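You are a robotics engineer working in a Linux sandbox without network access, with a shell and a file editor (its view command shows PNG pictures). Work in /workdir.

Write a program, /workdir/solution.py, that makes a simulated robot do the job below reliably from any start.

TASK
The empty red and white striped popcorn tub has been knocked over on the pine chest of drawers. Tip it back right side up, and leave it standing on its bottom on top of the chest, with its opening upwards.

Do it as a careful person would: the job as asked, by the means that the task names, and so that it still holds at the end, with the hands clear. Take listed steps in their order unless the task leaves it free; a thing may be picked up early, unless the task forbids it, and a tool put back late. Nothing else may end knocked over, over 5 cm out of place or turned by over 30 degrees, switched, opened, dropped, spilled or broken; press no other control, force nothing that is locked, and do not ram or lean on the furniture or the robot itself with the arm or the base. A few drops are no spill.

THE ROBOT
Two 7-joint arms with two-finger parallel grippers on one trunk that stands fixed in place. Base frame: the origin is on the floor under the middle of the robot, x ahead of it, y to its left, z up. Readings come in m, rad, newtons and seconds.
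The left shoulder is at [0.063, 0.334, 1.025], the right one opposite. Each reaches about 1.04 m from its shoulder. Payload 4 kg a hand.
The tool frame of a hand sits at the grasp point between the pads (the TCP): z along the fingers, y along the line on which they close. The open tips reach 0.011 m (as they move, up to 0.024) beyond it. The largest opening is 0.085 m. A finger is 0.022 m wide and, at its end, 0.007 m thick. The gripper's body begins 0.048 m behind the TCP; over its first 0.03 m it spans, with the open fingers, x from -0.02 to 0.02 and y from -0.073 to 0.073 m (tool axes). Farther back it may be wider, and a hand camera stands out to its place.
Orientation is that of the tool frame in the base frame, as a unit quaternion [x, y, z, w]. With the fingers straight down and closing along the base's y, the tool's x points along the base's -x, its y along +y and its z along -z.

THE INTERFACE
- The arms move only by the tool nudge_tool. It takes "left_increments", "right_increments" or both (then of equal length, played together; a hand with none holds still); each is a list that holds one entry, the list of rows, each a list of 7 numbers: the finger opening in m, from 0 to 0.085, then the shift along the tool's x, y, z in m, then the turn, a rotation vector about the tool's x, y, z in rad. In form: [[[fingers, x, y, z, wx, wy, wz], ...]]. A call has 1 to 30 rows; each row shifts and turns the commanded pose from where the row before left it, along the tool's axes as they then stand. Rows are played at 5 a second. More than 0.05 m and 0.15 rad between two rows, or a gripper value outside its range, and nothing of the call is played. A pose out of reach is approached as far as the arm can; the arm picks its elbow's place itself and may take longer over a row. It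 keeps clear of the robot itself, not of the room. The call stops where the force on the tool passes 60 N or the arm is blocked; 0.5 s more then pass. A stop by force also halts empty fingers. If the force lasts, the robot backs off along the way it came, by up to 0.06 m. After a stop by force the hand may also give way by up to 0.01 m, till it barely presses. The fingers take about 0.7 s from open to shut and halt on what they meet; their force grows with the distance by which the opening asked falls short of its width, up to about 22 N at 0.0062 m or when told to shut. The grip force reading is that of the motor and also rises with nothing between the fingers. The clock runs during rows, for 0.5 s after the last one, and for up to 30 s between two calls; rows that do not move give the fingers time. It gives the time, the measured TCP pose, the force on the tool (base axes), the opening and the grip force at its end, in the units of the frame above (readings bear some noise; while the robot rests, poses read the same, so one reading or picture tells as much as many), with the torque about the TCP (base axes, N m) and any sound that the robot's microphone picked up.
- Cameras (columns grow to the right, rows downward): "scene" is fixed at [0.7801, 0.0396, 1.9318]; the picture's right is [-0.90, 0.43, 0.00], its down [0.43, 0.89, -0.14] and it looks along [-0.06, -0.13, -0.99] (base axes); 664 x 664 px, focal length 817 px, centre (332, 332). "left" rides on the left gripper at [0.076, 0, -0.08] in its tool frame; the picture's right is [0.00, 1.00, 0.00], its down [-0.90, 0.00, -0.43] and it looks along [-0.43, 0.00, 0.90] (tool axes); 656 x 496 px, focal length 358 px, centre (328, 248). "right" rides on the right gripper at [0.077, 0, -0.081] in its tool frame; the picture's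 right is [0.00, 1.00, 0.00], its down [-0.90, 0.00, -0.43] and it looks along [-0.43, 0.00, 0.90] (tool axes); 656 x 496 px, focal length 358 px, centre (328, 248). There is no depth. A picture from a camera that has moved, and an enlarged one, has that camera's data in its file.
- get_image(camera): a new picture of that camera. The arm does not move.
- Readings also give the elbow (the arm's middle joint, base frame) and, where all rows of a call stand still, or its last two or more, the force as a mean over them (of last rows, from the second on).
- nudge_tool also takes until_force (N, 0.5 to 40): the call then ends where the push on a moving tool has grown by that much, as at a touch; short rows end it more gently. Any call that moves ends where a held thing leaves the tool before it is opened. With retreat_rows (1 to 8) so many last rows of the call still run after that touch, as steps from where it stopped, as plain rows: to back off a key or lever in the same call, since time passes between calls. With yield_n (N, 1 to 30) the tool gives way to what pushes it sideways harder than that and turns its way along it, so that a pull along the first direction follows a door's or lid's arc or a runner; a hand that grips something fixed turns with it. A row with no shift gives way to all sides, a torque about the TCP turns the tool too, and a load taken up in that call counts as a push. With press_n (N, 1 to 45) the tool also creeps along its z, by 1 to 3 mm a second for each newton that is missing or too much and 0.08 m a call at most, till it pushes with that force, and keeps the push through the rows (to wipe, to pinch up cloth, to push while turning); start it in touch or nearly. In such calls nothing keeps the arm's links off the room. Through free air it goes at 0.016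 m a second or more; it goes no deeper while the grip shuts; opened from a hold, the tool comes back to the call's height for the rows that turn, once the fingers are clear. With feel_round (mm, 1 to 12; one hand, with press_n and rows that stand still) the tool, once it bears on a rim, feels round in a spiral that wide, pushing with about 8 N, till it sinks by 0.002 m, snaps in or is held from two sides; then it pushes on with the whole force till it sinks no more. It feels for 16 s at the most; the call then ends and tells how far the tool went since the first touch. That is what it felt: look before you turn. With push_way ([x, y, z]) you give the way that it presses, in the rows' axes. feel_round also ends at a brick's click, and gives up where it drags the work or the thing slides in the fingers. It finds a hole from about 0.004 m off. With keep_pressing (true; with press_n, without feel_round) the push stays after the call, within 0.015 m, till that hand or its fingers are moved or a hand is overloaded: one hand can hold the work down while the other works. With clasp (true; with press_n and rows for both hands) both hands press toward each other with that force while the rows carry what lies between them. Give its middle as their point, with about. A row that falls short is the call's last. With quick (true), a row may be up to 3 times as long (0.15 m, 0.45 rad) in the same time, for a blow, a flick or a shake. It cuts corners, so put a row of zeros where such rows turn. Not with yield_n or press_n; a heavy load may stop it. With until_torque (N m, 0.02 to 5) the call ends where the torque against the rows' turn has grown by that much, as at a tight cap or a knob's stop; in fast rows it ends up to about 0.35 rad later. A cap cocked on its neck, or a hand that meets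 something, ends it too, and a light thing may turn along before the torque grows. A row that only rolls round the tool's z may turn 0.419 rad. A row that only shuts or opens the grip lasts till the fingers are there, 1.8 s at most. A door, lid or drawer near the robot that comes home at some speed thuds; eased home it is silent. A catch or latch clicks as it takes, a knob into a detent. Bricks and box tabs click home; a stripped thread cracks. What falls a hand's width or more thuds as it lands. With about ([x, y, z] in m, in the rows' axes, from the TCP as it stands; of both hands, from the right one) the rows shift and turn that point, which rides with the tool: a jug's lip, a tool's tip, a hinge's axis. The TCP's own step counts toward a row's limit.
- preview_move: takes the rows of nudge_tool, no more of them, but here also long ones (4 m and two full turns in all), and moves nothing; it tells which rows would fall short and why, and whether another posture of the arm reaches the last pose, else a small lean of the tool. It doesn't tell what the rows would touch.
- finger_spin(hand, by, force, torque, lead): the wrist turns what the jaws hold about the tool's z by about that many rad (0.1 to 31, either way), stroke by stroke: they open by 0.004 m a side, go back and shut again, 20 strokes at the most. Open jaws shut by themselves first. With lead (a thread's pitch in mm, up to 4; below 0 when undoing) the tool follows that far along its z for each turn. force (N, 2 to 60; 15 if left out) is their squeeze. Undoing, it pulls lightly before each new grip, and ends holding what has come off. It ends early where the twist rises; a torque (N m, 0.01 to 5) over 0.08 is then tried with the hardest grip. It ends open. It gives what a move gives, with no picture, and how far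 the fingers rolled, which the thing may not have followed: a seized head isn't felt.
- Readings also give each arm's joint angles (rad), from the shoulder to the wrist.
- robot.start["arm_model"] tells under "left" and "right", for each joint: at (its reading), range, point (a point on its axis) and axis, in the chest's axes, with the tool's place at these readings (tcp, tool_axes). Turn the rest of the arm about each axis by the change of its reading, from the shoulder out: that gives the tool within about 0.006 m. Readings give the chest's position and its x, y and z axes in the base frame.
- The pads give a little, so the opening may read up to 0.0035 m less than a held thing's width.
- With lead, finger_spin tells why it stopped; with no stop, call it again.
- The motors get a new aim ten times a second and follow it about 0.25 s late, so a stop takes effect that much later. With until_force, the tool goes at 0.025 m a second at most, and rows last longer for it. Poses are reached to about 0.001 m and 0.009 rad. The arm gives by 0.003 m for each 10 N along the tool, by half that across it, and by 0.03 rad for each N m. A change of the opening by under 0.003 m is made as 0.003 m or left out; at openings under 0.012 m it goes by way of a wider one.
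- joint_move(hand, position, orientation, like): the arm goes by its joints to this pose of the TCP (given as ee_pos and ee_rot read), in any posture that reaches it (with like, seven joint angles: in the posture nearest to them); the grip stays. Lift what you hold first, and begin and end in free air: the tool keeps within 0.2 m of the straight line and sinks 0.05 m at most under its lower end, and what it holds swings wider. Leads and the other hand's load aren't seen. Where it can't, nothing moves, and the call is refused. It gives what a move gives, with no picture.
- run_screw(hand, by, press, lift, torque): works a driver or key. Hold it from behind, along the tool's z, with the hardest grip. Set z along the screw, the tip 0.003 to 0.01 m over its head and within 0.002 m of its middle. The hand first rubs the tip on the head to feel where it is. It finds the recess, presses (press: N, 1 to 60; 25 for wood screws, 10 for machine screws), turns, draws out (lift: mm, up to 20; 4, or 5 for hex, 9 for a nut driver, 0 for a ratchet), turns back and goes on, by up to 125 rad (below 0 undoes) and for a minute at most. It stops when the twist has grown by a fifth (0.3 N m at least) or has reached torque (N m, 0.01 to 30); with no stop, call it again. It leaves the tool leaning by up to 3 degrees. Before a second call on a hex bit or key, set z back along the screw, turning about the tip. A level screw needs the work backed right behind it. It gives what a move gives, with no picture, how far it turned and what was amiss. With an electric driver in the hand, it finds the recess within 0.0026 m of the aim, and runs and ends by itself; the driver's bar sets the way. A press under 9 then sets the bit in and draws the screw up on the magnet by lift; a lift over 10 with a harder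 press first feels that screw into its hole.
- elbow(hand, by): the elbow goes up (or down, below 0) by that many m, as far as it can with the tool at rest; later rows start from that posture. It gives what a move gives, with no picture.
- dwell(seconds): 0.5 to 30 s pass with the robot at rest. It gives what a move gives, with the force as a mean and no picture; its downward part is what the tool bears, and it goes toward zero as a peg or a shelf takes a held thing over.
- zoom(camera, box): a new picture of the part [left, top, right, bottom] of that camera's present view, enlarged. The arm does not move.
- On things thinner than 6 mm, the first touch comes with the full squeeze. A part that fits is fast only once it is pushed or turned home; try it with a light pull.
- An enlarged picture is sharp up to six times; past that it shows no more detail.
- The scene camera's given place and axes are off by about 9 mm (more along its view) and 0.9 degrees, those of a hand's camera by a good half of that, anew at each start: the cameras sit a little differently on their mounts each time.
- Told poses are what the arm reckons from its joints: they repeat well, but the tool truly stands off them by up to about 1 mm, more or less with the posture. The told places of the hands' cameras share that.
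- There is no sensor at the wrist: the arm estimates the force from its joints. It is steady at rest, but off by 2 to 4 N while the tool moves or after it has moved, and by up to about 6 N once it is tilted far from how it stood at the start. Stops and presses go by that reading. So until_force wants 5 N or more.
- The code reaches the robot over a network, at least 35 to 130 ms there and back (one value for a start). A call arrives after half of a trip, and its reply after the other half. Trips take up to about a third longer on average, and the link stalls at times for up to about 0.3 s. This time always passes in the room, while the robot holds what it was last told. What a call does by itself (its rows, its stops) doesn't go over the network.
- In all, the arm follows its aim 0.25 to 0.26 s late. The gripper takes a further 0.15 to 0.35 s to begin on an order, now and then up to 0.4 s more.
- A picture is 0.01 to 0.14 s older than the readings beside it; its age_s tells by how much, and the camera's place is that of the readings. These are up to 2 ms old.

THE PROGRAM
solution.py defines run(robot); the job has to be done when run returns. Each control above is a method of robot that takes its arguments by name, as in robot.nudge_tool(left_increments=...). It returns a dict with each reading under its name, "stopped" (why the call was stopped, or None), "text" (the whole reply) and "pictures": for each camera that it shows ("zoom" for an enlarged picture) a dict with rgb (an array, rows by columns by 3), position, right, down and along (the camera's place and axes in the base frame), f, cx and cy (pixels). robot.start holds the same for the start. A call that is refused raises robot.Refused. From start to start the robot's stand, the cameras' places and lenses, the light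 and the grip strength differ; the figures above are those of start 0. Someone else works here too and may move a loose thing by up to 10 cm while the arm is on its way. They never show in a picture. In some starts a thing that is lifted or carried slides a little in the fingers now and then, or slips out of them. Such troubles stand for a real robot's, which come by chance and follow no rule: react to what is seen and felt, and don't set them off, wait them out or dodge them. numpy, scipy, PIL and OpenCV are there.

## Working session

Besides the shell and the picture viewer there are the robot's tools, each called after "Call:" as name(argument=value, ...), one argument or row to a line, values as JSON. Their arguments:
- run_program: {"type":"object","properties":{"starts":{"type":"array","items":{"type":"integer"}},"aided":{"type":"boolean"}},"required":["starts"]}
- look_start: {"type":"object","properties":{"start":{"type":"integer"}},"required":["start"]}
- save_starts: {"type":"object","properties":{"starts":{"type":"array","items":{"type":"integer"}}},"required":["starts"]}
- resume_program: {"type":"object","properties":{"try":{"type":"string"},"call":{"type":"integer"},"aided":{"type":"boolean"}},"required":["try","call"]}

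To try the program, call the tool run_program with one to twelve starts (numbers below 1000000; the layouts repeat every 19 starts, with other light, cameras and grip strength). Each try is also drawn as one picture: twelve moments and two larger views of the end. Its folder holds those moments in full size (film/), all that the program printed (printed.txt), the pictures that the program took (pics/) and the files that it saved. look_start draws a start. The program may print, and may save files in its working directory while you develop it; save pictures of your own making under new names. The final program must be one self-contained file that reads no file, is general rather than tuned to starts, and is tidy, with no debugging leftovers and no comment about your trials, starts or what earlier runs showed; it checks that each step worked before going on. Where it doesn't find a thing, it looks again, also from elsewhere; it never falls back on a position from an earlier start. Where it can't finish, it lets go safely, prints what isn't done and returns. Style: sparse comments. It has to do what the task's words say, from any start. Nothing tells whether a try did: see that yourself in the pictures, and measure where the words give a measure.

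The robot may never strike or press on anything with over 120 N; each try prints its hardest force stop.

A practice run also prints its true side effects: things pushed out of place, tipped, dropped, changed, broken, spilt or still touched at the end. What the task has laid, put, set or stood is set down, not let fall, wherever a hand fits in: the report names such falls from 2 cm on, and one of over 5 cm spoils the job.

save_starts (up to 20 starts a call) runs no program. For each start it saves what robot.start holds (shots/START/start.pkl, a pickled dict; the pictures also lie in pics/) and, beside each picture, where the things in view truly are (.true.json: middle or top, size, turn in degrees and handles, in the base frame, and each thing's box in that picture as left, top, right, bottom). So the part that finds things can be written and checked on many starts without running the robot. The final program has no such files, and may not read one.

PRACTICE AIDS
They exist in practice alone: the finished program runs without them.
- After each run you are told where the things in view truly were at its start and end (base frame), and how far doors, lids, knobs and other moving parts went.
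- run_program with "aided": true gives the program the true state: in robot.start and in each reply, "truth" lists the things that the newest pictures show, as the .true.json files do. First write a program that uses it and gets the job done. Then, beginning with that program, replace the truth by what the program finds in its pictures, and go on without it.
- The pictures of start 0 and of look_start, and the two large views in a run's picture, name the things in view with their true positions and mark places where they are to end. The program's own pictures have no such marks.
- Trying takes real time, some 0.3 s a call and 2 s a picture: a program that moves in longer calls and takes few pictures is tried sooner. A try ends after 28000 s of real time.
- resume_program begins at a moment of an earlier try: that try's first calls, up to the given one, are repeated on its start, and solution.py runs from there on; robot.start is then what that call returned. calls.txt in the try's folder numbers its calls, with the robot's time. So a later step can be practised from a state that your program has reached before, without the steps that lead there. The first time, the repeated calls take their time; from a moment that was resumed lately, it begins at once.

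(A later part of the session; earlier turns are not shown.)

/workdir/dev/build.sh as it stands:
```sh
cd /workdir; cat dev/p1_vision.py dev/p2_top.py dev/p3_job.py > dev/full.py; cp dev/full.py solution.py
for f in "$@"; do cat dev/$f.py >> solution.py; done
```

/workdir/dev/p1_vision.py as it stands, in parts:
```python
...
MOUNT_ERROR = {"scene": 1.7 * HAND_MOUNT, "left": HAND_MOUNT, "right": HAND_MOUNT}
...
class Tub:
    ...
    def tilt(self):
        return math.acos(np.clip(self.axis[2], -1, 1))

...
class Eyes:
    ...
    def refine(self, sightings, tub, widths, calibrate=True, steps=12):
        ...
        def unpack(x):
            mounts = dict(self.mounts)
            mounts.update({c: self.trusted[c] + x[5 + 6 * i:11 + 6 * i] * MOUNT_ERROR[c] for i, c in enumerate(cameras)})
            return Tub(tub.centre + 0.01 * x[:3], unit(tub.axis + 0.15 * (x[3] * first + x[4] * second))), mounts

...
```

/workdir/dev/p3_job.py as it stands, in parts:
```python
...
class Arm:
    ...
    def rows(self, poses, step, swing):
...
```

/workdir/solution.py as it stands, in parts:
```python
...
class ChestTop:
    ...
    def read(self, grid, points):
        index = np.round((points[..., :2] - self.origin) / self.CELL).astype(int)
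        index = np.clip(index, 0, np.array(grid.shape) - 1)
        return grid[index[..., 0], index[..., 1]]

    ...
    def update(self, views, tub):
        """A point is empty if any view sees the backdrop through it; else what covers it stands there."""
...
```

```bash
cd /workdir && sed -n '331,700p' solution.py
```

```text
            if sightings:
                tub = self.search(sightings)
                good = self.support(sightings, tub, tolerance)
        if not good:
            self.forget()
            raise Setback("the tub cannot be made out")
        return self.refine(good, tub, (0.003, 0.0015)), good


class ChestTop:
    """A map of the chest's top: its outline, and where it is bare."""

    CELL = 0.004
    LAYERS = np.array([0.005, 0.015, 0.11])
    UNSEEN, BARE, TAKEN = 0, 1, 2

    def __init__(self, eyes, overhead, tub):
        self.eyes, self.overhead, self.middle = eyes, overhead, tub.centre[:2]
        self.origin = self.middle - [0.7, 0.7]
        self.xy = self.origin + self.CELL * np.moveaxis(np.mgrid[:260, :350], 0, -1)
        self.looks = []
        self.redraw(tub.lowest())

    def redraw(self, height):
        """Draws the map from all looks so far, with the cameras' mounts as they are known now."""
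        self.height = height
        pixels = self.overhead.project(self.points(0.0), self.eyes.frame(self.overhead))
        pine = self.overhead.sample(self.overhead.pine, pixels).astype(np.uint8)
        count, labels = cv2.connectedComponents(cv2.morphologyEx(pine, cv2.MORPH_OPEN, disc(2)))
        near = np.linalg.norm(self.xy - self.middle, axis=-1) < 0.18
        votes = np.bincount(labels[near & (labels > 0)], minlength=count)
        cells = np.argwhere(np.isin(labels, np.flatnonzero(votes > 50)))
        if len(cells) * self.CELL ** 2 < 0.015:
            raise Setback("the top of the chest was not seen")
        corners = cv2.boxPoints(cv2.minAreaRect(cells[:, ::-1].astype(np.int32)))
        self.outline = cv2.fillConvexPoly(np.zeros_like(pine), np.round(corners).astype(np.int32), 1) > 0
        self.front, self.back = self.origin[0] + self.CELL * np.percentile(cells[:, 0], [0.3, 99.7])
        self.state = np.full((len(self.LAYERS), *self.xy.shape[:2]), self.UNSEEN)
        looks, self.looks = self.looks, []
        for views, tub in looks:
            self.update(views, tub)

    def points(self, above):
        return np.dstack([self.xy, np.full(self.xy.shape[:2], self.height + above)])

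    def gap(self, tub):
        return tub.lowest() - self.height

    def read(self, grid, points):
        index = np.round((points[..., :2] - self.origin) / self.CELL).astype(int)
        index = np.clip(index, 0, np.array(grid.shape) - 1)
        return grid[index[..., 0], index[..., 1]]

    def distance_to(self, cells):
        return self.CELL * cv2.distanceTransform((~cells).astype(np.uint8), cv2.DIST_L2, cv2.DIST_MASK_PRECISE)

    def known_things(self, view, frame, tub):
        """The pixels that the tub or the robot may cover."""
        mask = np.zeros(view.red.shape, np.uint8)
        outline = view.project(np.vstack(tub.rings((-0.004, BASE_R + 0.004), (HEIGHT + 0.006, RIM_R + 0.004))), frame)
        cv2.fillConvexPoly(mask, cv2.convexHull(outline.astype(np.int32)), 1)
        for *centre, radius in view.robot_spheres:
            depth = (centre - frame[0]) @ frame[1][2]
            if depth > radius:
                middle = view.project(np.array(centre), frame).astype(int)
                cv2.circle(mask, middle.tolist(), int(1.4 * view.f * radius / depth), 1, -1)
        return mask > 0

    def update(self, views, tub):
        """A point is empty if any view sees the backdrop through it; else what covers it stands there."""
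        self.looks.append((views, tub))
        points = np.array([self.points(above)[self.outline] for above in self.LAYERS])
        empty = tub.distance(points) == 0
        covered = np.zeros(points.shape[:2], int)
        for view in views:
            frame = self.eyes.frame(view)
            pixels = view.project(points, frame)
            rays = points - frame[0]
            ahead = rays @ frame[1][2] > 0.02
            landing = frame[0] + rays * (self.height - frame[0][2]) / np.minimum(rays[..., 2:], -1e-3)
            other = view.lit & ~view.backdrop & ~self.known_things(view, frame, tub)
            empty |= ahead & view.sample(cv2.erode(view.backdrop.astype(np.uint8), disc(1)), pixels)
            covered += ahead & view.sample(other, pixels) & self.read(self.outline, landing)
        old = self.state[:, self.outline]
        taken = covered > (old == self.BARE)
        self.state[:, self.outline] = np.where(empty, self.BARE, np.where(taken, self.TAKEN, old))

        def solid(cells, radius):
            return cv2.morphologyEx(cells.astype(np.uint8), cv2.MORPH_OPEN, disc(radius / self.CELL)) > 0

        low = solid(self.state[0] == self.TAKEN, 0.008) | solid(self.state[1] == self.TAKEN, 0.004)
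        tall = solid(low & (self.state[2] != self.BARE), 0.024)
        unseen = solid((self.state[1] == self.UNSEEN) & self.outline, 0.014)
        self.beyond = self.distance_to(self.outline)
        self.inside = self.distance_to(~self.outline)
        x = self.xy[..., 0]
        self.to_tall = self.distance_to(tall | (x > self.back) | ((self.beyond > 0.09) & (x > self.front)))
        self.room = np.minimum(np.minimum(self.distance_to(low), self.inside - 0.012) - BASE_R, self.to_tall - RIM_R)
        self.sure_room = np.minimum(self.room, self.distance_to(unseen) - BASE_R)

    def merit(self, tub):
        trip = np.linalg.norm(self.xy - tub.centre[:2], axis=-1)
        return np.minimum(self.room, 0.025) + 0.4 * np.clip(self.sure_room, -0.02, 0.015) - 0.06 * trip

    def best_place(self, tub):
        """Where the tub would stand farthest from the edges and from other things."""
        cell = np.unravel_index(self.merit(tub).argmax(), self.room.shape)
        if self.room[cell] < -0.008:
            raise Setback("there is no room for the tub on the chest")
        return self.xy[cell]

    def suits(self, tub):
        merit = self.merit(tub)
        return self.read(merit, tub.centre) > merit.max() - 0.008

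    def clearance(self, centres, radii):
        """How far spheres stay from tall things and from the top with the low things on it."""
        over = np.maximum(centres[..., 2] - self.height - 0.02, 0)
        return np.minimum(self.read(self.to_tall, centres), np.hypot(over, self.read(self.beyond, centres))) - radii


def hand_spheres(positions, rotations):
    return positions[..., None, :] + HAND[:, :3] @ np.swapaxes(rotations, -1, -2)


class Arm:
    """One arm, moved through lists of poses (position, rotation matrix) in the base frame."""

    def __init__(self, robot, side, readings):
        self.robot, self.side, self.readings = robot, side, readings
        self.opening = min(readings[f"{side}_width"], 0.085)
        model = robot.start["arm_model"][side]
        shoulder, elbow, wrist = np.array(model["point"])[[1, 3, 5]]
        self.shoulder = readings["chest position"] + shoulder @ np.array(readings["chest axes"])
        self.span = np.linalg.norm(elbow - shoulder) + np.linalg.norm(wrist - elbow)
        self.roll_sign = np.sign((model["tcp"] - wrist) @ model["axis"][6])
        position, rotation = self.pose
        picture = robot.start["pictures"][side]
        self.camera_place = (picture["position"] - position) @ rotation
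        self.camera_axes = np.array([picture["right"], picture["down"], picture["along"]]) @ rotation

    @property
    def pose(self):
        return (np.array(self.readings[f"{self.side}_ee_pos"]),
                Rotation.from_quat(self.readings[f"{self.side}_ee_rot"]).as_matrix())

    @property
    def holds(self):
        return self.opening == 0 and HELD_WIDTHS[0] < self.readings[f"{self.side}_width"] < HELD_WIDTHS[1]

    def spheres(self):
        hand = np.column_stack([hand_spheres(*self.pose), HAND[:, 3]])
        return np.vstack([hand, np.linspace(hand[-1], [*self.readings[f"{self.side}_elbow"], 0.06], 6)])

    def camera_pose(self, eye, target, down=UP):
        along = unit(target - eye)
        down = unit(down - along * (down @ along))
        rotation = Rotation.from_matrix(np.column_stack([np.cross(down, along), down, along]) @ self.camera_axes)
        return eye - rotation.apply(self.camera_place), rotation.as_matrix()

    def rows(self, poses, step, swing):
        position, rotation = self.pose
        rows = []
        for goal, goal_rotation in poses:
            rotvec = Rotation.from_matrix(rotation.T @ goal_rotation).as_rotvec()
            count = max(1, math.ceil(np.linalg.norm(goal - position) / step), math.ceil(np.linalg.norm(rotvec) / swing))
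            for _ in range(count):
                rows.append(np.concatenate([[self.opening], (goal - position) / count @ rotation, rotvec / count]).tolist())
                rotation = rotation @ turn(rotvec / count)
            position = goal
        return rows

    def play(self, rows, **options):
        """Returns why the arm was stopped, if it was."""
        for first in range(0, len(rows), 30):
            reply = self.robot.nudge_tool(**{f"{self.side}_increments": [rows[first:first + 30]]}, **options)
            self.readings.update(reply)
            if reply["stopped"]:
                return reply["stopped"]
        return None

    def reaches(self, poses):
        reply = self.robot.preview_move(**{f"{self.side}_increments": [self.rows(poses, 1.0, 2.0)]})
        return "would fall short" not in reply["text"]

    def move(self, poses, step=0.035, swing=0.12, slack=0.008):
        stopped = self.play(self.rows(poses, step, swing))
        if stopped or np.linalg.norm(self.pose[0] - poses[-1][0]) > slack:
            raise Setback(f"the {self.side} arm did not get there ({stopped or 'it fell short'})")

    def shift(self, by, **options):
        position, rotation = self.pose
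        self.move([(position + by, rotation)], **options)

    def set_fingers(self, opening):
        self.opening = opening
        self.play([[opening, 0, 0, 0, 0, 0, 0]] * 2)

    def routes(self, goal):
        """Straight ways to a pose, rolling either way round; the one that suits the last joint comes first."""
        position, rotation = self.pose
        normal = np.cross(rotation[:, 2], goal[1][:, 2])
        swing = unit(normal) * math.atan2(np.linalg.norm(normal), rotation[:, 2] @ goal[1][:, 2])
        roll = Rotation.from_matrix((turn(swing) @ rotation).T @ goal[1]).as_rotvec()[2]
        rolls = [roll, roll - math.copysign(2 * np.pi, roll)]
        if abs(roll) > 2:
            last_joint = self.readings[f"{self.side}_joint angles"][6]
            rolls.sort(key=lambda r: abs(last_joint + self.roll_sign * r))
        return [[(position + s * (goal[0] - position), turn(s * swing) @ rotation @ turn(s * r * UP))
                 for s in np.linspace(0, 1, 2 + int(abs(r) / 1.2))[1:]] for r in rolls]

    def travel(self, goal, onward=()):
        """Goes to a pose in free air, and on from there; returns False if that is out of reach."""
        for route in self.routes(goal):
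            if self.reaches(route + list(onward)):
                self.move(route + list(onward), slack=0.02)
                return True
        return False


def pinches(tub):
    """Hand poses that straddle the rim, with the camera on the side of the tub's wall."""
    first, second = across(tub.axis)
    for clock in np.radians(np.arange(0, 360, 15)):
        radial = math.cos(clock) * first + math.sin(clock) * second
        outward = radial * math.cos(TAPER) - tub.axis * math.sin(TAPER)
        inward = -tub.axis * math.cos(TAPER) - radial * math.sin(TAPER)
        position = tub.centre + (HEIGHT / 2 - PINCH_DEPTH) * tub.axis + PINCH_R * radial
        for lean in PINCH_LEANS:
            z = inward * math.cos(lean) + np.cross(radial, tub.axis) * math.sin(lean)
            y = outward * np.sign(np.cross(outward, z) @ inward)
            awkward = 0.3 * math.sin(tub.tilt()) * (1 - math.cos(clock)) + 0.3 * abs(abs(lean) - PINCH_LEANS[0])
            yield (position, np.column_stack([np.cross(y, z), y, z])), awkward


class Tipping:
    """The tub's ways from its pose to upright over a place, just clear of the top, one for each spin."""

    SPINS = np.radians(np.arange(-150, 151, 10))

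    def __init__(self, tub, place, top):
        self.tub = tub
        share = np.linspace(0, 1, 7)
        self.tilts = tub.tilt() * (1 - share)
        raising = turn(np.outer(share, unit(np.cross(tub.axis, UP)) * tub.tilt()))
        self.turns = np.array([turn(np.outer(share, spin * UP)) @ raising for spin in self.SPINS])
        xy = tub.centre[:2] + np.outer(0.18 + 0.82 * share ** 1.5, place - tub.centre[:2])
        z = [top.height + LIFT - Tub(np.zeros(3), r @ tub.axis).lowest() for r in raising]
        self.centres = np.column_stack([xy, z])

    def hand_paths(self, grip):
        """The hand's positions and rotations by spin and step; the last two steps set down and let go."""
        positions = self.centres + self.turns @ (grip[0] - self.tub.centre)
        rotations = self.turns @ grip[1]
        down = positions[:, -1:] - LIFT * UP
        away = down + backward(rotations[:, -1:])
        return (np.concatenate([positions, down, away], 1),
                np.concatenate([rotations, rotations[:, -1:], rotations[:, -1:]], 1))


def backward(rotation):
    """The shift that draws the fingers off the rim."""
    return -STANDOFF * rotation[..., 2] + 0.01 * UP


class Job:
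    def __init__(self, robot):
        self.robot = robot
        self.eyes = Eyes()
        readings = dict(robot.start)
        self.arms = {side: Arm(robot, side, readings) for side in ("left", "right")}
        self.worker = self.watcher = self.top = self.tub = None
        self.at_rim = False

    # Looking

    def view(self, camera, picture):
        return View(camera, picture, np.vstack([arm.spheres() for arm in self.arms.values()]))

    def picture(self, camera, near=None):
        if camera != "scene" or near is None:
            return self.view(camera, self.robot.get_image(camera=camera)["pictures"][camera])
        whole = self.view(camera, self.robot.start["pictures"][camera])
        middle = np.clip(whole.project(near, self.eyes.frame(whole)), 0, whole.size)
        half = 0.24 * whole.f / np.linalg.norm(near - whole.position)
        box = np.clip([middle - half, middle + half], 0, whole.size).astype(int).ravel().tolist()
        return self.view(camera, self.robot.zoom(camera=camera, box=box)["pictures"]["zoom"])

    def look(self, near):
        views = [self.picture(camera, near) for camera in ("right", "left", "scene")]
        return views, self.sight(views, near)

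    @staticmethod
    def sight(views, near):
        return [s for s in (Sighting(view, near) for view in views) if s.found]

    def find(self):
        """The tub's rough pose, from the cameras as they stand or else turned to other parts of the room."""
        ahead = np.array([0.8, 0.0, 0.75])
        for aim in (None, ahead, ahead + [0, -0.35, 0], ahead + [0, 0.35, 0]):
            if aim is not None:
                for arm in self.arms.values():
                    arm.travel(arm.camera_pose(arm.shoulder * [0, 0.6, 1] + [0.42, 0, 0.1], aim))
            views = [self.picture(camera) for camera in ("scene", "right", "left")]
            with contextlib.suppress(Setback):
                return self.eyes.locate(self.sight(views, ahead), tolerance=0.008)[0]
        raise Setback("the tub was not found")

    def track(self):
        """Looks with all cameras, and updates the tub's pose and the map."""
        views, sightings = self.look(self.tub.centre)
        self.tub, sightings = self.eyes.locate(sightings, self.tub)
        if self.top is not None:
            self.top.update(views, self.tub)
        return sightings

    def face(self, arm, back, aside):
        """Points an arm's camera at the tub, from before the chest and from the arm's own side."""
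        eye = self.tub.centre + [-back, aside * np.sign(arm.shoulder[1]), 0.18]
        if self.top is not None:
            eye[0], eye[2] = min(eye[0], self.top.front - back + 0.13), self.top.height + 0.25
        return arm.travel(arm.camera_pose(eye, self.tub.centre + 0.04 * self.tub.axis * [1, 1, 0]))

    def chart(self, earlier):
        """Maps the top around the tub from above."""
        eye = self.tub.centre + 0.075 * self.tub.axis * [1, 1, 0] + [-0.055, 0, 0.3]
        for lean in (0.0, 0.04, 0.08):
            pose = self.worker.camera_pose(eye - [lean / 4, 0, 0], eye + [lean, 0, -0.3], np.array([-1.0, 0, 0]))
            if self.worker.travel((pose[0] - [0.12, 0, -0.03], pose[1]), [pose]):
                break
        else:
            raise Setback("the hand cannot get above the tub")
        views, sightings = self.confirm(earlier)
        self.top = ChestTop(self.eyes, next(view for view in views if view.camera == self.worker.side), self.tub)
        self.top.update(views, self.tub)
        return sightings

    def confirm(self, earlier):
        """Sharpens the pose and the mounts with a look from a new place, provided that the tub has stayed put."""
        views, sightings = self.look(self.tub.centre)
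        tub = self.eyes.refine(earlier + sightings, self.tub, (0.006, 0.003, 0.001))
        sightings = self.eyes.support(sightings, tub, least=1)
        if not (sightings and self.eyes.support(earlier, tub, least=1)):
            self.eyes.forget()
            raise Setback("the tub was moved")
        self.tub = tub
        return views, sightings + [s for s in earlier if s.view.camera == self.worker.side]

    def survey(self):
        """Measures the tub and its surroundings; returns the sightings."""
        if self.tub is None:
            self.tub = self.find()
        if self.worker is None:
            sides = ("right", "left") if (self.tub.centre + 0.2 * self.tub.axis)[1] < 0 else ("left", "right")
            self.worker, self.watcher = (self.arms[side] for side in sides)
        self.worker.opening = 0.085
        self.face(self.watcher, 0.38, 0.18)
        self.face(self.worker, 0.3, 0.17)
        try:
            sightings = self.track()
        except Setback:
            self.tub = None
            raise
        if self.top is None:
            return self.chart(sightings)
        if abs(self.top.gap(self.tub)) > 0.04 or self.top.read(self.top.beyond, self.tub.centre) > 0:
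            raise Setback("the tub is not on the chest")
        return sightings

    def stands(self):
```

```bash
cd /workdir && sed -n '701,1200p' solution.py
```

```text
        tub = self.tub
        return (tub.tilt() < math.radians(4) and abs(self.top.gap(tub)) < 0.01
                and self.top.read(self.top.inside, tub.centre) > BASE_R)

    # Planning

    def strain(self, positions, rotations):
        """A cost for each path of the hand, for closeness to things and to the end of its reach."""
        centres = hand_spheres(positions, rotations)
        other = self.watcher.spheres()
        to_other = (np.linalg.norm(centres[..., None, :] - other[:, :3], axis=-1) - other[:, 3]).min(-1) - HAND[:, 3]
        clearance = np.minimum(self.top.clearance(centres, HAND[:, 3]), to_other - 0.02).min((-1, -2))
        arm = centres[..., -1, :] - self.worker.shoulder
        spare = self.worker.span - np.linalg.norm(arm, axis=-1).max(-1)
        folded = ((arm * rotations[..., 2]).sum(-1) < -0.15).any(-1)
        cost = 25 * np.maximum(0.04 - clearance, 0) + 10 * np.maximum(0.07 - spare, 0)
        return np.where((clearance < 0.003) | (spare < 0.008) | folded, np.inf, cost)

    def tippings(self, tipping, grip):
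        """The feasible ways of tipping with this grip as (cost, poses), cheapest first."""
        positions, rotations = tipping.hand_paths(grip)
        costs = self.strain(positions, rotations) + 0.2 * abs(tipping.SPINS)
        return [(costs[i], list(zip(positions[i], rotations[i]))) for i in np.argsort(costs) if np.isfinite(costs[i])]

    def before_chest(self, position):
        return np.array([min(position[0], self.top.front - 0.08), position[1], self.top.height + 0.25])

    def plan_pinch(self):
        """The way to a pinch from which the arm can do all the rest, and that pinch."""
        tipping = Tipping(self.tub, self.top.best_place(self.tub), self.top)
        options = []
        for grip, awkward in pinches(self.tub):
            ready = grip[0] + backward(grip[1])
            way_in = np.linspace(self.before_chest(ready), ready, 5)
            if (self.tub.distance(hand_spheres(way_in, grip[1])) - HAND[:, 3]).min() < 0.01:
                continue
            cost = awkward + self.strain(np.vstack([way_in, grip[0]]), grip[1][None])
            if np.isfinite(cost):
                options += [(cost + more, way_in, grip, path) for more, path in self.tippings(tipping, grip)[:6:2]]
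        for _, way_in, grip, path in sorted(options, key=lambda option: option[0])[:30]:
            for route in self.worker.routes((way_in[0], grip[1])):
                route.append((way_in[-1], grip[1]))
                if self.worker.reaches(route + [grip] + path):
                    return route, grip
        raise Setback("the rim cannot be reached")

    # Acting

    def pinch_rim(self, sightings):
        route, grip = self.plan_pinch()
        self.worker.opening = PINCH_OPENING
        self.worker.move(route)
        views, _ = self.confirm(sightings)
        if not self.eyes.calibrated:
            self.eyes.trust()
            self.top.redraw(self.tub.lowest())
        measured = self.tub
        self.top.update(views, measured)
        grip = min((pinch for pinch, _ in pinches(measured)),
                   key=lambda pinch: np.linalg.norm(pinch[1] - grip[1]))
        self.at_rim = True
        self.worker.move([(grip[0] + backward(grip[1]) * 0.6, grip[1]), grip], step=0.014, slack=0.004)
        self.track()
        if self.tub.shifted_from(measured) > 0.01:
            raise Setback("the tub was moved")
        self.worker.set_fingers(0.0)
        if not self.worker.holds:
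            raise Setback("the fingers missed the rim")

    def carry(self, poses, **options):
        before = self.worker.pose
        try:
            self.worker.move(poses, **options)
        finally:
            self.tub = self.tub.carried(before, self.worker.pose)
        self.check_hold()

    def check_hold(self):
        if self.worker.holds:
            self.track()
        if not self.worker.holds:
            raise Setback("the tub slipped out of the fingers")

    def tip_up(self):
        """Turns the tub upright over a free place, looking on the way how it sits in the fingers."""
        for _ in range(6):
            tipping = Tipping(self.tub, self.top.best_place(self.tub), self.top)
            paths = (path for _, path in self.tippings(tipping, self.worker.pose)[:8])
            path = next((path for path in paths if self.worker.reaches(path[:-1])), None)
            if path is None:
                raise Setback("the tub cannot be turned upright from here")
            self.carry(path[:4] if self.tub.tilt() > 1.0 else path[:-2], step=0.02, swing=0.09)
            if self.tub.tilt() < math.radians(4) and self.top.suits(self.tub):
                return
        raise Setback("the tub does not stay upright in the fingers")

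    def lower(self):
        """Lowers the held tub until it touches something; returns whether it did."""
        start, rotation = before = self.worker.pose
        goal = start - (max(self.top.gap(self.tub), 0) + 0.008) * UP
        touched = self.worker.play(self.worker.rows([(goal, rotation)], 0.002, 0.1), until_force=6)
        self.tub = self.tub.carried(before, self.worker.pose)
        return bool(touched)

    def set_down(self):
        for _ in range(3):
            self.tip_up()
            for _ in range(2):
                touched = self.lower()
                self.check_hold()
                if self.top.gap(self.tub) < (0.009 if touched else 0.004) and self.tub.tilt() < math.radians(8):
                    return
        raise Setback("the tub does not come to rest on the top")

    def let_go(self):
        """Opens the fingers, with the tub resting on something, and draws them off the rim."""
        if self.worker.holds and self.top.gap(self.tub) > 0.009:
            self.lower()
        if self.worker.opening == 0:
            self.worker.set_fingers(PINCH_OPENING - 0.01)
        self.at_rim = False
        self.worker.shift(backward(self.worker.pose[1]), step=0.016, slack=0.03)

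    def withdraw(self):
        if self.at_rim:
            self.let_go()
        if self.top is not None:
            position = self.worker.pose[0]
            self.worker.shift(self.before_chest(position) - position, slack=0.06)

    def attempt(self):
        sightings = self.survey()
        if self.stands():
            return
        self.pinch_rim(sightings)
        self.set_down()
        self.let_go()
        self.track()
        if not self.stands():
            raise Setback("the tub did not stay standing")


def run(robot):
    job = Job(robot)
    for _ in range(ATTEMPTS):
        try:
            job.attempt()
            trouble = None
        except (Setback, robot.Refused) as error:
            trouble = error
            print(f"Setback: {trouble}")
        try:
            job.withdraw()
        except (Setback, robot.Refused) as error:
            print(f"While withdrawing: {error}")
        if trouble is None:
            print("The tub stands upright on the chest.")
            return
        robot.dwell(seconds=1)
    print(f"Not done: the tub does not stand upright on the chest ({trouble}).")
```

```bash
cd /workdir && grep -n "tilts" dev/*.py | head; awk 'length > 120 {print FILENAME": "FNR": "length}' solution.py; python -m pyflakes solution.py 2>&1 | head; ls runs | tail -30; cat dev/moved.py; cat dev/show.sh
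```

```text
dev/full.py:574:        self.tilts = tub.tilt() * (1 - share)
dev/p3_job.py:125:        self.tilts = tub.tilt() * (1 - share)
solution.py: 251: 121
solution.py: 498: 124
python3.13: No module named pyflakes
011_start4
011_start5
011_start6
011_start7
012_start0
012_start2
012_start3
012_start4
012_start6
012_start7
013_start0
013_start1
013_start2
013_start3
013_start4
013_start5
013_start6
013_start7
014_start10101
014_start1012
014_start11212
014_start12323
014_start2023
014_start3034
014_start4045
014_start5056
014_start6067
014_start7078
014_start8089
014_start9090


class _Moved:
    def __init__(s): s.done=False
    def __call__(s,spy,k,kw):
        if s.done or k!='nudge_tool' or 'right_increments' not in kw or kw['right_increments'][0][0][0]!=PINCH_OPENING: return
        s.done=True
        rng=np.random.default_rng(int(spy.start['pictures']['scene']['rgb'].sum())+1)
        dx,dy,yaw=[(0,-0.03,0),(0,-0.06,0.1),(0,-0.1,0),(0.035,-0.093,0.3),(-0.035,-0.093,-0.3),(0.02,-0.095,-0.5),(-0.02,-0.095,0.5),(0,-0.008,0)][int(rng.integers(8))]
        arm=Arm(spy._r,'right',dict(spy.state)); home=arm.pose; q0=arm.readings['right_joint angles']
        c=np.array(spy.truth[0]['centre']); tub=Tub(c,unit([0,-0.9934,0.115]))
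        grip=min(((p,a) for p,a in pinches(tub) if p[1][0,2]>0),key=lambda x:x[1])[0]
        ready=(grip[0]+backward(grip[1]),grip[1]); arm.opening=0.05
        up=(ready[0]+[-0.1,0,0.1],grip[1])
        arm.travel(up,[ready]); arm.move([grip],step=0.015); arm.set_fingers(0)
        R=turn([0,0,yaw]); new=(c+[dx,dy,0]+R@(grip[0]-c),R@grip[1])
        arm.move([(grip[0]+[0,-0.005,0.022],grip[1]),(new[0]+[0,0,0.022],new[1])],step=0.015,swing=0.06); arm.move([(new[0]+[0,0,0.0005],new[1])],step=0.004)
        arm.set_fingers(0.03); arm.shift(-0.045*new[1][:,2],step=0.01); arm.shift(np.array([-0.15,0.03,0.08]))
        arm.move([up]); arm.opening=0.085; arm.travel((home[0]-[0.12,0,-0.03],home[1]),[home])
        t=[x for x in spy._r.get_image(camera='right')['truth'] if x['name']=='popcorn tub']
        print('harness moved',dx,dy,yaw,np.round(np.array(t[0]['centre'])-c,3) if t else None)
_HOOK=_Moved()
r=$1; shift; for n in "$@"; do echo "== $n"; grep -v '^  ' runs/${r}_start$n/log.txt | grep -E 'ERR|RAISED|^track|^confirm' | sed -E 's/cpu [0-9.]+ //; s/ax=\[[^]]*\] //; s/ +/ /g' | cut -c1-150; done
```

View /workdir/start0/pics/000_scene.png

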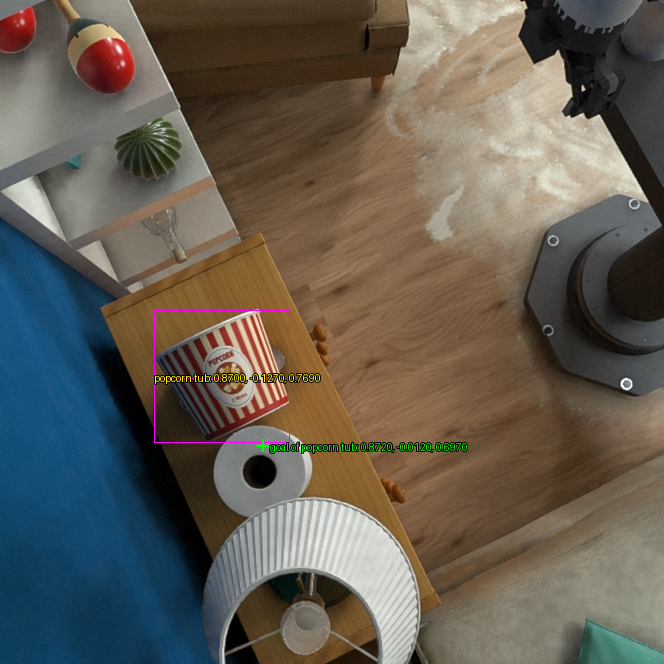

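```bash
cd /workdir && python - <<'E'
import re
p='dev/p3_job.py'; s=open(p).read()
s=s.replace("        self.tilts = tub.tilt() * (1 - share)\n","")
s=s.replace("""                rows.append(np.concatenate([[self.opening], (goal - position) / count @ rotation, rotvec / count]).tolist())
""","""                shift = (goal - position) / count @ rotation
                rows.append(np.concatenate([[self.opening], shift, rotvec / count]).tolist())
""")
open(p,'w').write(s)
p='dev/p1_vision.py'; s=open(p).read()
s=s.replace("""            mounts.update({c: self.trusted[c] + x[5 + 6 * i:11 + 6 * i] * MOUNT_ERROR[c] for i, c in enumerate(cameras)})
""","""            for camera, error in zip(cameras, x[5:].reshape(-1, 6)):
                mounts[camera] = self.trusted[camera] + error * MOUNT_ERROR[camera]
""")
open(p,'w').write(s)
E
sh dev/build.sh; awk 'length > 120 {print FILENAME": "FNR": "length}' solution.py; python -c "import ast;ast.parse(open('solution.py').read())"; grep -n "_HOOK\|truth\|open(" solution.py; grep -rh "in reach\|fall short" runs/*/calls.txt 2>/dev/null | cut -c1-200 | sort | uniq -c | sort -rn | head -5
```

```text
(no output)
```

Call:
run_program(
  starts=[20011,20112,20213,20314,20415,20516,20617,20718,20819,20920,21021,21122],
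)

```text
start 20011: the program ran to its end; ended at 52 s after 47 calls; force stops 0; side effects: none; picture: runs/015_start20011/film.png
truly, at the start (base frame, m): popcorn tub middle [0.87, -0.027, 0.769], turned -90.0 degrees
truly, at the end (base frame, m): popcorn tub middle [0.872, -0.121, 0.765], turned -86.0 degrees; pine chest top top [0.872, 0.088, 0.697], turned -90.0 degrees; tealight middle [0.805, -0.03, 0.705], turned -90.0 degrees; kitchen roll middle [0.87, 0.115, 0.812], turned -90.0 degrees; lamp pull chain middle [0.868, 0.235, 0.954], slid to -0.0 (shut 0.0, open 0.02); table lamp middle [0.872, 0.253, 0.935], turned -90.0 degrees; tealight middle [0.935, -0.03, 0.705], turned -90.0 degrees; maraca middle [0.834, -0.464, 0.999], turned -81.0 degrees; table lamp shade middle [0.872, 0.269, 1.117], turned to -0.0 degrees (shut 0.0, open 360.0); ceramic cactus ornament middle [0.835, -0.421, 0.71], turned -90.0 degrees; top chest drawer middle [0.822, 0.088, 0.563], slid to 0.0 (shut 0.0, open 0.19)
truly, parts that move: lamp pull chain slides from 0 (shut) to 20 (open) mm: -0 at the start, -0 to -0 on the way, -0 at the end; table lamp shade turns from 0 (shut) to 360 (open) degrees: -0 at the start, -0 to -0 on the way, -0 at the end; top chest drawer slides from 0 (shut) to 190 (open) mm: 0 at the start, 0 to 0 on the way, 0 at the end
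The tub stands upright on the chest.

start 20112: the program ran to its end; ended at 56 s after 52 calls; force stops 0; side effects: none; picture: runs/015_start20112/film.png
truly, at the start (base frame, m): popcorn tub middle [0.87, -0.027, 0.769], turned -90.0 degrees
truly, at the end (base frame, m): popcorn tub middle [0.874, -0.123, 0.765], turned -85.0 degrees; pine chest top top [0.872, 0.088, 0.697], turned -90.0 degrees; tealight middle [0.805, -0.03, 0.705], turned -90.0 degrees; kitchen roll middle [0.87, 0.115, 0.812], turned -90.0 degrees; lamp pull chain middle [0.868, 0.235, 0.954], slid to -0.0 (shut 0.0, open 0.02); table lamp middle [0.872, 0.253, 0.935], turned -90.0 degrees; maraca middle [0.834, -0.464, 0.999], turned -81.0 degrees; tealight middle [0.935, -0.03, 0.705], turned -90.0 degrees; table lamp shade middle [0.872, 0.269, 1.117], turned to -0.0 degrees (shut 0.0, open 360.0); ceramic cactus ornament middle [0.835, -0.421, 0.71], turned -90.0 degrees; top chest drawer middle [0.822, 0.088, 0.563], slid to 0.0 (shut 0.0, open 0.19)
truly, parts that move: lamp pull chain slides from 0 (shut) to 20 (open) mm: -0 at the start, -0 to -0 on the way, -0 at the end; table lamp shade turns from 0 (shut) to 360 (open) degrees: -0 at the start, -0 to -0 on the way, -0 at the end; top chest drawer slides from 0 (shut) to 190 (open) mm: 0 at the start, 0 to 0 on the way, 0 at the end
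The tub stands upright on the chest.

start 20213: the program ran to its end; ended at 54 s after 47 calls; force stops 0; side effects: none; picture: runs/015_start20213/film.png
truly, at the start (base frame, m): popcorn tub middle [0.92, -0.077, 0.769], turned -90.0 degrees; pine chest top top [0.922, 0.038, 0.697], turned -90.0 degrees
truly, at the end (base frame, m): popcorn tub middle [0.925, -0.171, 0.765], turned -87.0 degrees; pine chest top top [0.922, 0.038, 0.697], turned -90.0 degrees; tealight middle [0.855, -0.08, 0.705], turned -90.0 degrees; kitchen roll middle [0.92, 0.065, 0.812], turned -90.0 degrees; lamp pull chain middle [0.918, 0.185, 0.954], slid to -0.0 (shut 0.0, open 0.02); table lamp middle [0.922, 0.203, 0.935], turned -90.0 degrees; tealight middle [0.985, -0.08, 0.705], turned -90.0 degrees; table lamp shade middle [0.922, 0.219, 1.117], turned to -0.0 degrees (shut 0.0, open 360.0); ceramic cactus ornament middle [0.885, -0.471, 0.71], turned -90.0 degrees
truly, parts that move: lamp pull chain slides from 0 (shut) to 20 (open) mm: -0 at the start, -0 to -0 on the way, -0 at the end; table lamp shade turns from 0 (shut) to 360 (open) degrees: -0 at the start, -0 to -0 on the way, -0 at the end; top chest drawer slides from 0 (shut) to 190 (open) mm: 0 at the start, 0 to 0 on the way, 0 at the end
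The tub stands upright on the chest.

start 20314: the program ran to its end; ended at 50 s after 47 calls; force stops 0; side effects: none; picture: runs/015_start20314/film.png
truly, at the start (base frame, m): popcorn tub middle [0.87, -0.127, 0.769], turned -90.0 degrees; table lamp shade middle [0.872, 0.169, 1.117], turned to -0.0 degrees (shut 0.0, open 360.0)
truly, at the end (base frame, m): popcorn tub middle [0.871, -0.222, 0.765], turned -88.0 degrees; pine chest top top [0.871, -0.012, 0.697], turned -90.0 degrees; tealight middle [0.805, -0.13, 0.705], turned -90.0 degrees; lamp pull chain middle [0.868, 0.135, 0.954], slid to -0.0 (shut 0.0, open 0.02); kitchen roll middle [0.87, 0.015, 0.812], turned -90.0 degrees; table lamp middle [0.872, 0.153, 0.935], turned -90.0 degrees; table lamp shade middle [0.872, 0.169, 1.117], turned to -0.0 degrees (shut 0.0, open 360.0); tealight middle [0.935, -0.13, 0.705], turned -90.0 degrees; maraca middle [0.834, -0.564, 0.999], turned -81.0 degrees; top chest drawer middle [0.822, -0.012, 0.563], slid to 0.0 (shut 0.0, open 0.19); ceramic cactus ornament middle [0.835, -0.521, 0.71], turned -90.0 degrees
truly, parts that move: table lamp shade turns from 0 (shut) to 360 (open) degrees: -0 at the start, -0 to -0 on the way, -0 at the end; lamp pull chain slides from 0 (shut) to 20 (open) mm: -0 at the start, -0 to -0 on the way, -0 at the end; top chest drawer slides from 0 (shut) to 190 (open) mm: 0 at the start, 0 to 0 on the way, 0 at the end
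The tub stands upright on the chest.

start 20415: the program ran to its end; ended at 50 s after 47 calls; force stops 0; side effects: none; picture: runs/015_start20415/film.png
truly, at the start (base frame, m): popcorn tub middle [0.87, -0.127, 0.769], turned -90.0 degrees; table lamp shade middle [0.872, 0.169, 1.117], turned to -0.0 degrees (shut 0.0, open 360.0)
truly, at the end (base frame, m): popcorn tub middle [0.858, -0.227, 0.765], turned -87.0 degrees; pine chest top top [0.871, -0.012, 0.697], turned -90.0 degrees; tealight middle [0.805, -0.13, 0.705], turned -90.0 degrees; lamp pull chain middle [0.868, 0.135, 0.954], slid to -0.0 (shut 0.0, open 0.02); kitchen roll middle [0.87, 0.015, 0.812], turned -90.0 degrees; table lamp middle [0.872, 0.153, 0.935], turned -90.0 degrees; tealight middle [0.935, -0.13, 0.705], turned -90.0 degrees; table lamp shade middle [0.872, 0.169, 1.117], turned to -0.0 degrees (shut 0.0, open 360.0); ceramic cactus ornament middle [0.835, -0.521, 0.71], turned -90.0 degrees
truly, parts that move: table lamp shade turns from 0 (shut) to 360 (open) degrees: -0 at the start, -0 to -0 on the way, -0 at the end; lamp pull chain slides from 0 (shut) to 20 (open) mm: -0 at the start, -0 to -0 on the way, -0 at the end; top chest drawer slides from 0 (shut) to 190 (open) mm: 0 at the start, 0 to 0 on the way, 0 at the end
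The tub stands upright on the chest.

start 20516: the program ran to its end; ended at 53 s after 47 calls; force stops 0; side effects: none; picture: runs/015_start20516/film.png
truly, at the start (base frame, m): popcorn tub middle [0.87, -0.027, 0.769], turned -90.0 degrees
truly, at the end (base frame, m): popcorn tub middle [0.874, -0.121, 0.765], turned -87.0 degrees; pine chest top top [0.872, 0.088, 0.697], turned -90.0 degrees; tealight middle [0.805, -0.03, 0.705], turned -90.0 degrees; lamp pull chain middle [0.868, 0.235, 0.954], slid to -0.0 (shut 0.0, open 0.02); kitchen roll middle [0.87, 0.115, 0.812], turned -90.0 degrees; table lamp middle [0.872, 0.253, 0.935], turned -90.0 degrees; tealight middle [0.935, -0.03, 0.705], turned -90.0 degrees; maraca middle [0.834, -0.464, 0.999], turned -81.0 degrees; table lamp shade middle [0.872, 0.269, 1.117], turned to -0.0 degrees (shut 0.0, open 360.0); ceramic cactus ornament middle [0.835, -0.421, 0.71], turned -90.0 degrees
truly, parts that move: table lamp shade turns from 0 (shut) to 360 (open) degrees: -0 at the start, -0 to -0 on the way, -0 at the end; lamp pull chain slides from 0 (shut) to 20 (open) mm: -0 at the start, -0 to -0 on the way, -0 at the end; top chest drawer slides from 0 (shut) to 190 (open) mm: 0 at the start, 0 to 0 on the way, 0 at the end
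The tub stands upright on the chest.

start 20617: the program ran to its end; ended at 58 s after 47 calls; force stops 0; side effects: none; picture: runs/015_start20617/film.png
truly, at the start (base frame, m): popcorn tub middle [0.92, -0.077, 0.769], turned -90.0 degrees
truly, at the end (base frame, m): popcorn tub middle [0.922, -0.172, 0.765], turned -88.0 degrees; pine chest top top [0.922, 0.038, 0.697], turned -90.0 degrees; tealight middle [0.855, -0.08, 0.705], turned -90.0 degrees; lamp pull chain middle [0.918, 0.185, 0.954], slid to -0.0 (shut 0.0, open 0.02); kitchen roll middle [0.92, 0.065, 0.812], turned -90.0 degrees; table lamp middle [0.922, 0.203, 0.935], turned -90.0 degrees; table lamp shade middle [0.922, 0.219, 1.117], turned to -0.0 degrees (shut 0.0, open 360.0); tealight middle [0.985, -0.08, 0.705], turned -90.0 degrees; maraca middle [0.884, -0.514, 0.999], turned -81.0 degrees; ceramic cactus ornament middle [0.885, -0.471, 0.71], turned -90.0 degrees
truly, parts that move: table lamp shade turns from 0 (shut) to 360 (open) degrees: -0 at the start, -0 to -0 on the way, -0 at the end; lamp pull chain slides from 0 (shut) to 20 (open) mm: -0 at the start, -0 to -0 on the way, -0 at the end; top chest drawer slides from 0 (shut) to 190 (open) mm: 0 at the start, 0 to 0 on the way, 0 at the end
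The tub stands upright on the chest.

start 20718: the program ran to its end; ended at 54 s after 47 calls; force stops 0; side effects: none; picture: runs/015_start20718/film.png
truly, at the start (base frame, m): popcorn tub middle [0.92, -0.077, 0.769], turned -90.0 degrees; pine chest top top [0.922, 0.038, 0.697], turned -90.0 degrees
truly, at the end (base frame, m): popcorn tub middle [0.925, -0.171, 0.765], turned -86.0 degrees; pine chest top top [0.922, 0.038, 0.697], turned -90.0 degrees; tealight middle [0.855, -0.08, 0.705], turned -90.0 degrees; lamp pull chain middle [0.918, 0.185, 0.954], slid to -0.0 (shut 0.0, open 0.02); kitchen roll middle [0.92, 0.065, 0.812], turned -90.0 degrees; table lamp middle [0.922, 0.203, 0.935], turned -90.0 degrees; maraca middle [0.884, -0.514, 0.999], turned -81.0 degrees; tealight middle [0.985, -0.08, 0.705], turned -90.0 degrees; table lamp shade middle [0.922, 0.219, 1.117], turned to -0.0 degrees (shut 0.0, open 360.0); ceramic cactus ornament middle [0.885, -0.471, 0.71], turned -90.0 degrees
truly, parts that move: lamp pull chain slides from 0 (shut) to 20 (open) mm: -0 at the start, -0 to -0 on the way, -0 at the end; table lamp shade turns from 0 (shut) to 360 (open) degrees: -0 at the start, -0 to -0 on the way, -0 at the end; top chest drawer slides from 0 (shut) to 190 (open) mm: 0 at the start, 0 to 0 on the way, 0 at the end
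The tub stands upright on the chest.

start 20819: the program ran to its end; ended at 53 s after 47 calls; force stops 0; side effects: none; picture: runs/015_start20819/film.png
truly, at the start (base frame, m): popcorn tub middle [0.92, -0.077, 0.769], turned -90.0 degrees; pine chest top top [0.922, 0.038, 0.697], turned -90.0 degrees
truly, at the end (base frame, m): popcorn tub middle [0.922, -0.171, 0.765], turned -88.0 degrees; pine chest top top [0.922, 0.038, 0.697], turned -90.0 degrees; tealight middle [0.855, -0.08, 0.705], turned -90.0 degrees; kitchen roll middle [0.92, 0.065, 0.812], turned -90.0 degrees; lamp pull chain middle [0.918, 0.185, 0.954], slid to -0.0 (shut 0.0, open 0.02); table lamp middle [0.922, 0.203, 0.935], turned -90.0 degrees; tealight middle [0.985, -0.08, 0.705], turned -90.0 degrees; maraca middle [0.884, -0.514, 0.999], turned -81.0 degrees; table lamp shade middle [0.922, 0.22, 1.117], turned to -0.0 degrees (shut 0.0, open 360.0); ceramic cactus ornament middle [0.885, -0.471, 0.71], turned -90.0 degrees
truly, parts that move: table lamp shade turns from 0 (shut) to 360 (open) degrees: -0 at the start, -0 to -0 on the way, -0 at the end; lamp pull chain slides from 0 (shut) to 20 (open) mm: -0 at the start, -0 to -0 on the way, -0 at the end; top chest drawer slides from 0 (shut) to 190 (open) mm: 0 at the start, 0 to 0 on the way, 0 at the end
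The tub stands upright on the chest.

start 20920: the program ran to its end; ended at 53 s after 47 calls; force stops 0; side effects: none; picture: runs/015_start20920/film.png
truly, at the start (base frame, m): popcorn tub middle [0.87, -0.027, 0.769], turned -90.0 degrees
truly, at the end (base frame, m): popcorn tub middle [0.873, -0.12, 0.765], turned -88.0 degrees; pine chest top top [0.872, 0.088, 0.697], turned -90.0 degrees; tealight middle [0.805, -0.03, 0.705], turned -90.0 degrees; kitchen roll middle [0.87, 0.115, 0.812], turned -90.0 degrees; lamp pull chain middle [0.868, 0.235, 0.954], slid to -0.0 (shut 0.0, open 0.02); table lamp middle [0.872, 0.253, 0.935], turned -90.0 degrees; tealight middle [0.935, -0.03, 0.705], turned -90.0 degrees; maraca middle [0.834, -0.464, 0.999], turned -81.0 degrees; table lamp shade middle [0.872, 0.27, 1.117], turned to -0.0 degrees (shut 0.0, open 360.0); ceramic cactus ornament middle [0.835, -0.421, 0.71], turned -90.0 degrees; top chest drawer middle [0.822, 0.088, 0.563], slid to 0.0 (shut 0.0, open 0.19)
truly, parts that move: lamp pull chain slides from 0 (shut) to 20 (open) mm: -0 at the start, -0 to -0 on the way, -0 at the end; table lamp shade turns from 0 (shut) to 360 (open) degrees: -0 at the start, -0 to -0 on the way, -0 at the end; top chest drawer slides from 0 (shut) to 190 (open) mm: 0 at the start, 0 to 0 on the way, 0 at the end
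The tub stands upright on the chest.

start 21021: the program ran to its end; ended at 57 s after 47 calls; force stops 0; side effects: none; picture: runs/015_start21021/film.png
truly, at the start (base frame, m): popcorn tub middle [0.87, -0.027, 0.769], turned -90.0 degrees; pine chest top top [0.872, 0.088, 0.697], turned -90.0 degrees
truly, at the end (base frame, m): popcorn tub middle [0.867, -0.121, 0.765], turned -88.0 degrees; pine chest top top [0.872, 0.088, 0.697], turned -90.0 degrees; tealight middle [0.805, -0.03, 0.705], turned -90.0 degrees; lamp pull chain middle [0.868, 0.235, 0.954], slid to -0.0 (shut 0.0, open 0.02); kitchen roll middle [0.87, 0.115, 0.812], turned -90.0 degrees; table lamp middle [0.872, 0.253, 0.935], turned -90.0 degrees; tealight middle [0.935, -0.03, 0.705], turned -90.0 degrees; maraca middle [0.834, -0.464, 0.999], turned -81.0 degrees; table lamp shade middle [0.872, 0.269, 1.117], turned to -0.0 degrees (shut 0.0, open 360.0); ceramic cactus ornament middle [0.835, -0.421, 0.71], turned -90.0 degrees
truly, parts that move: lamp pull chain slides from 0 (shut) to 20 (open) mm: -0 at the start, -0 to -0 on the way, -0 at the end; table lamp shade turns from 0 (shut) to 360 (open) degrees: -0 at the start, -0 to -0 on the way, -0 at the end; top chest drawer slides from 0 (shut) to 190 (open) mm: 0 at the start, 0 to 0 on the way, 0 at the end
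The tub stands upright on the chest.

start 21122: the program ran to its end; ended at 52 s after 47 calls; force stops 0; side effects: none; picture: runs/015_start21122/film.png
truly, at the start (base frame, m): popcorn tub middle [0.87, -0.027, 0.769], turned -90.0 degrees; pine chest top top [0.872, 0.088, 0.697], turned -90.0 degrees
truly, at the end (base frame, m): popcorn tub middle [0.872, -0.119, 0.765], turned -87.0 degrees; pine chest top top [0.872, 0.088, 0.697], turned -90.0 degrees; tealight middle [0.805, -0.03, 0.705], turned -90.0 degrees; lamp pull chain middle [0.868, 0.235, 0.954], slid to -0.0 (shut 0.0, open 0.02); kitchen roll middle [0.87, 0.115, 0.812], turned -90.0 degrees; table lamp middle [0.872, 0.253, 0.935], turned -90.0 degrees; tealight middle [0.935, -0.03, 0.705], turned -90.0 degrees; maraca middle [0.834, -0.464, 0.999], turned -81.0 degrees; table lamp shade middle [0.872, 0.27, 1.117], turned to -0.0 degrees (shut 0.0, open 360.0); ceramic cactus ornament middle [0.835, -0.421, 0.71], turned -90.0 degrees
truly, parts that move: lamp pull chain slides from 0 (shut) to 20 (open) mm: -0 at the start, -0 to -0 on the way, -0 at the end; table lamp shade turns from 0 (shut) to 360 (open) degrees: -0 at the start, -0 to -0 on the way, -0 at the end; top chest drawer slides from 0 (shut) to 190 (open) mm: 0 at the start, 0 to 0 on the way, 0 at the end
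The tub stands upright on the chest.
```

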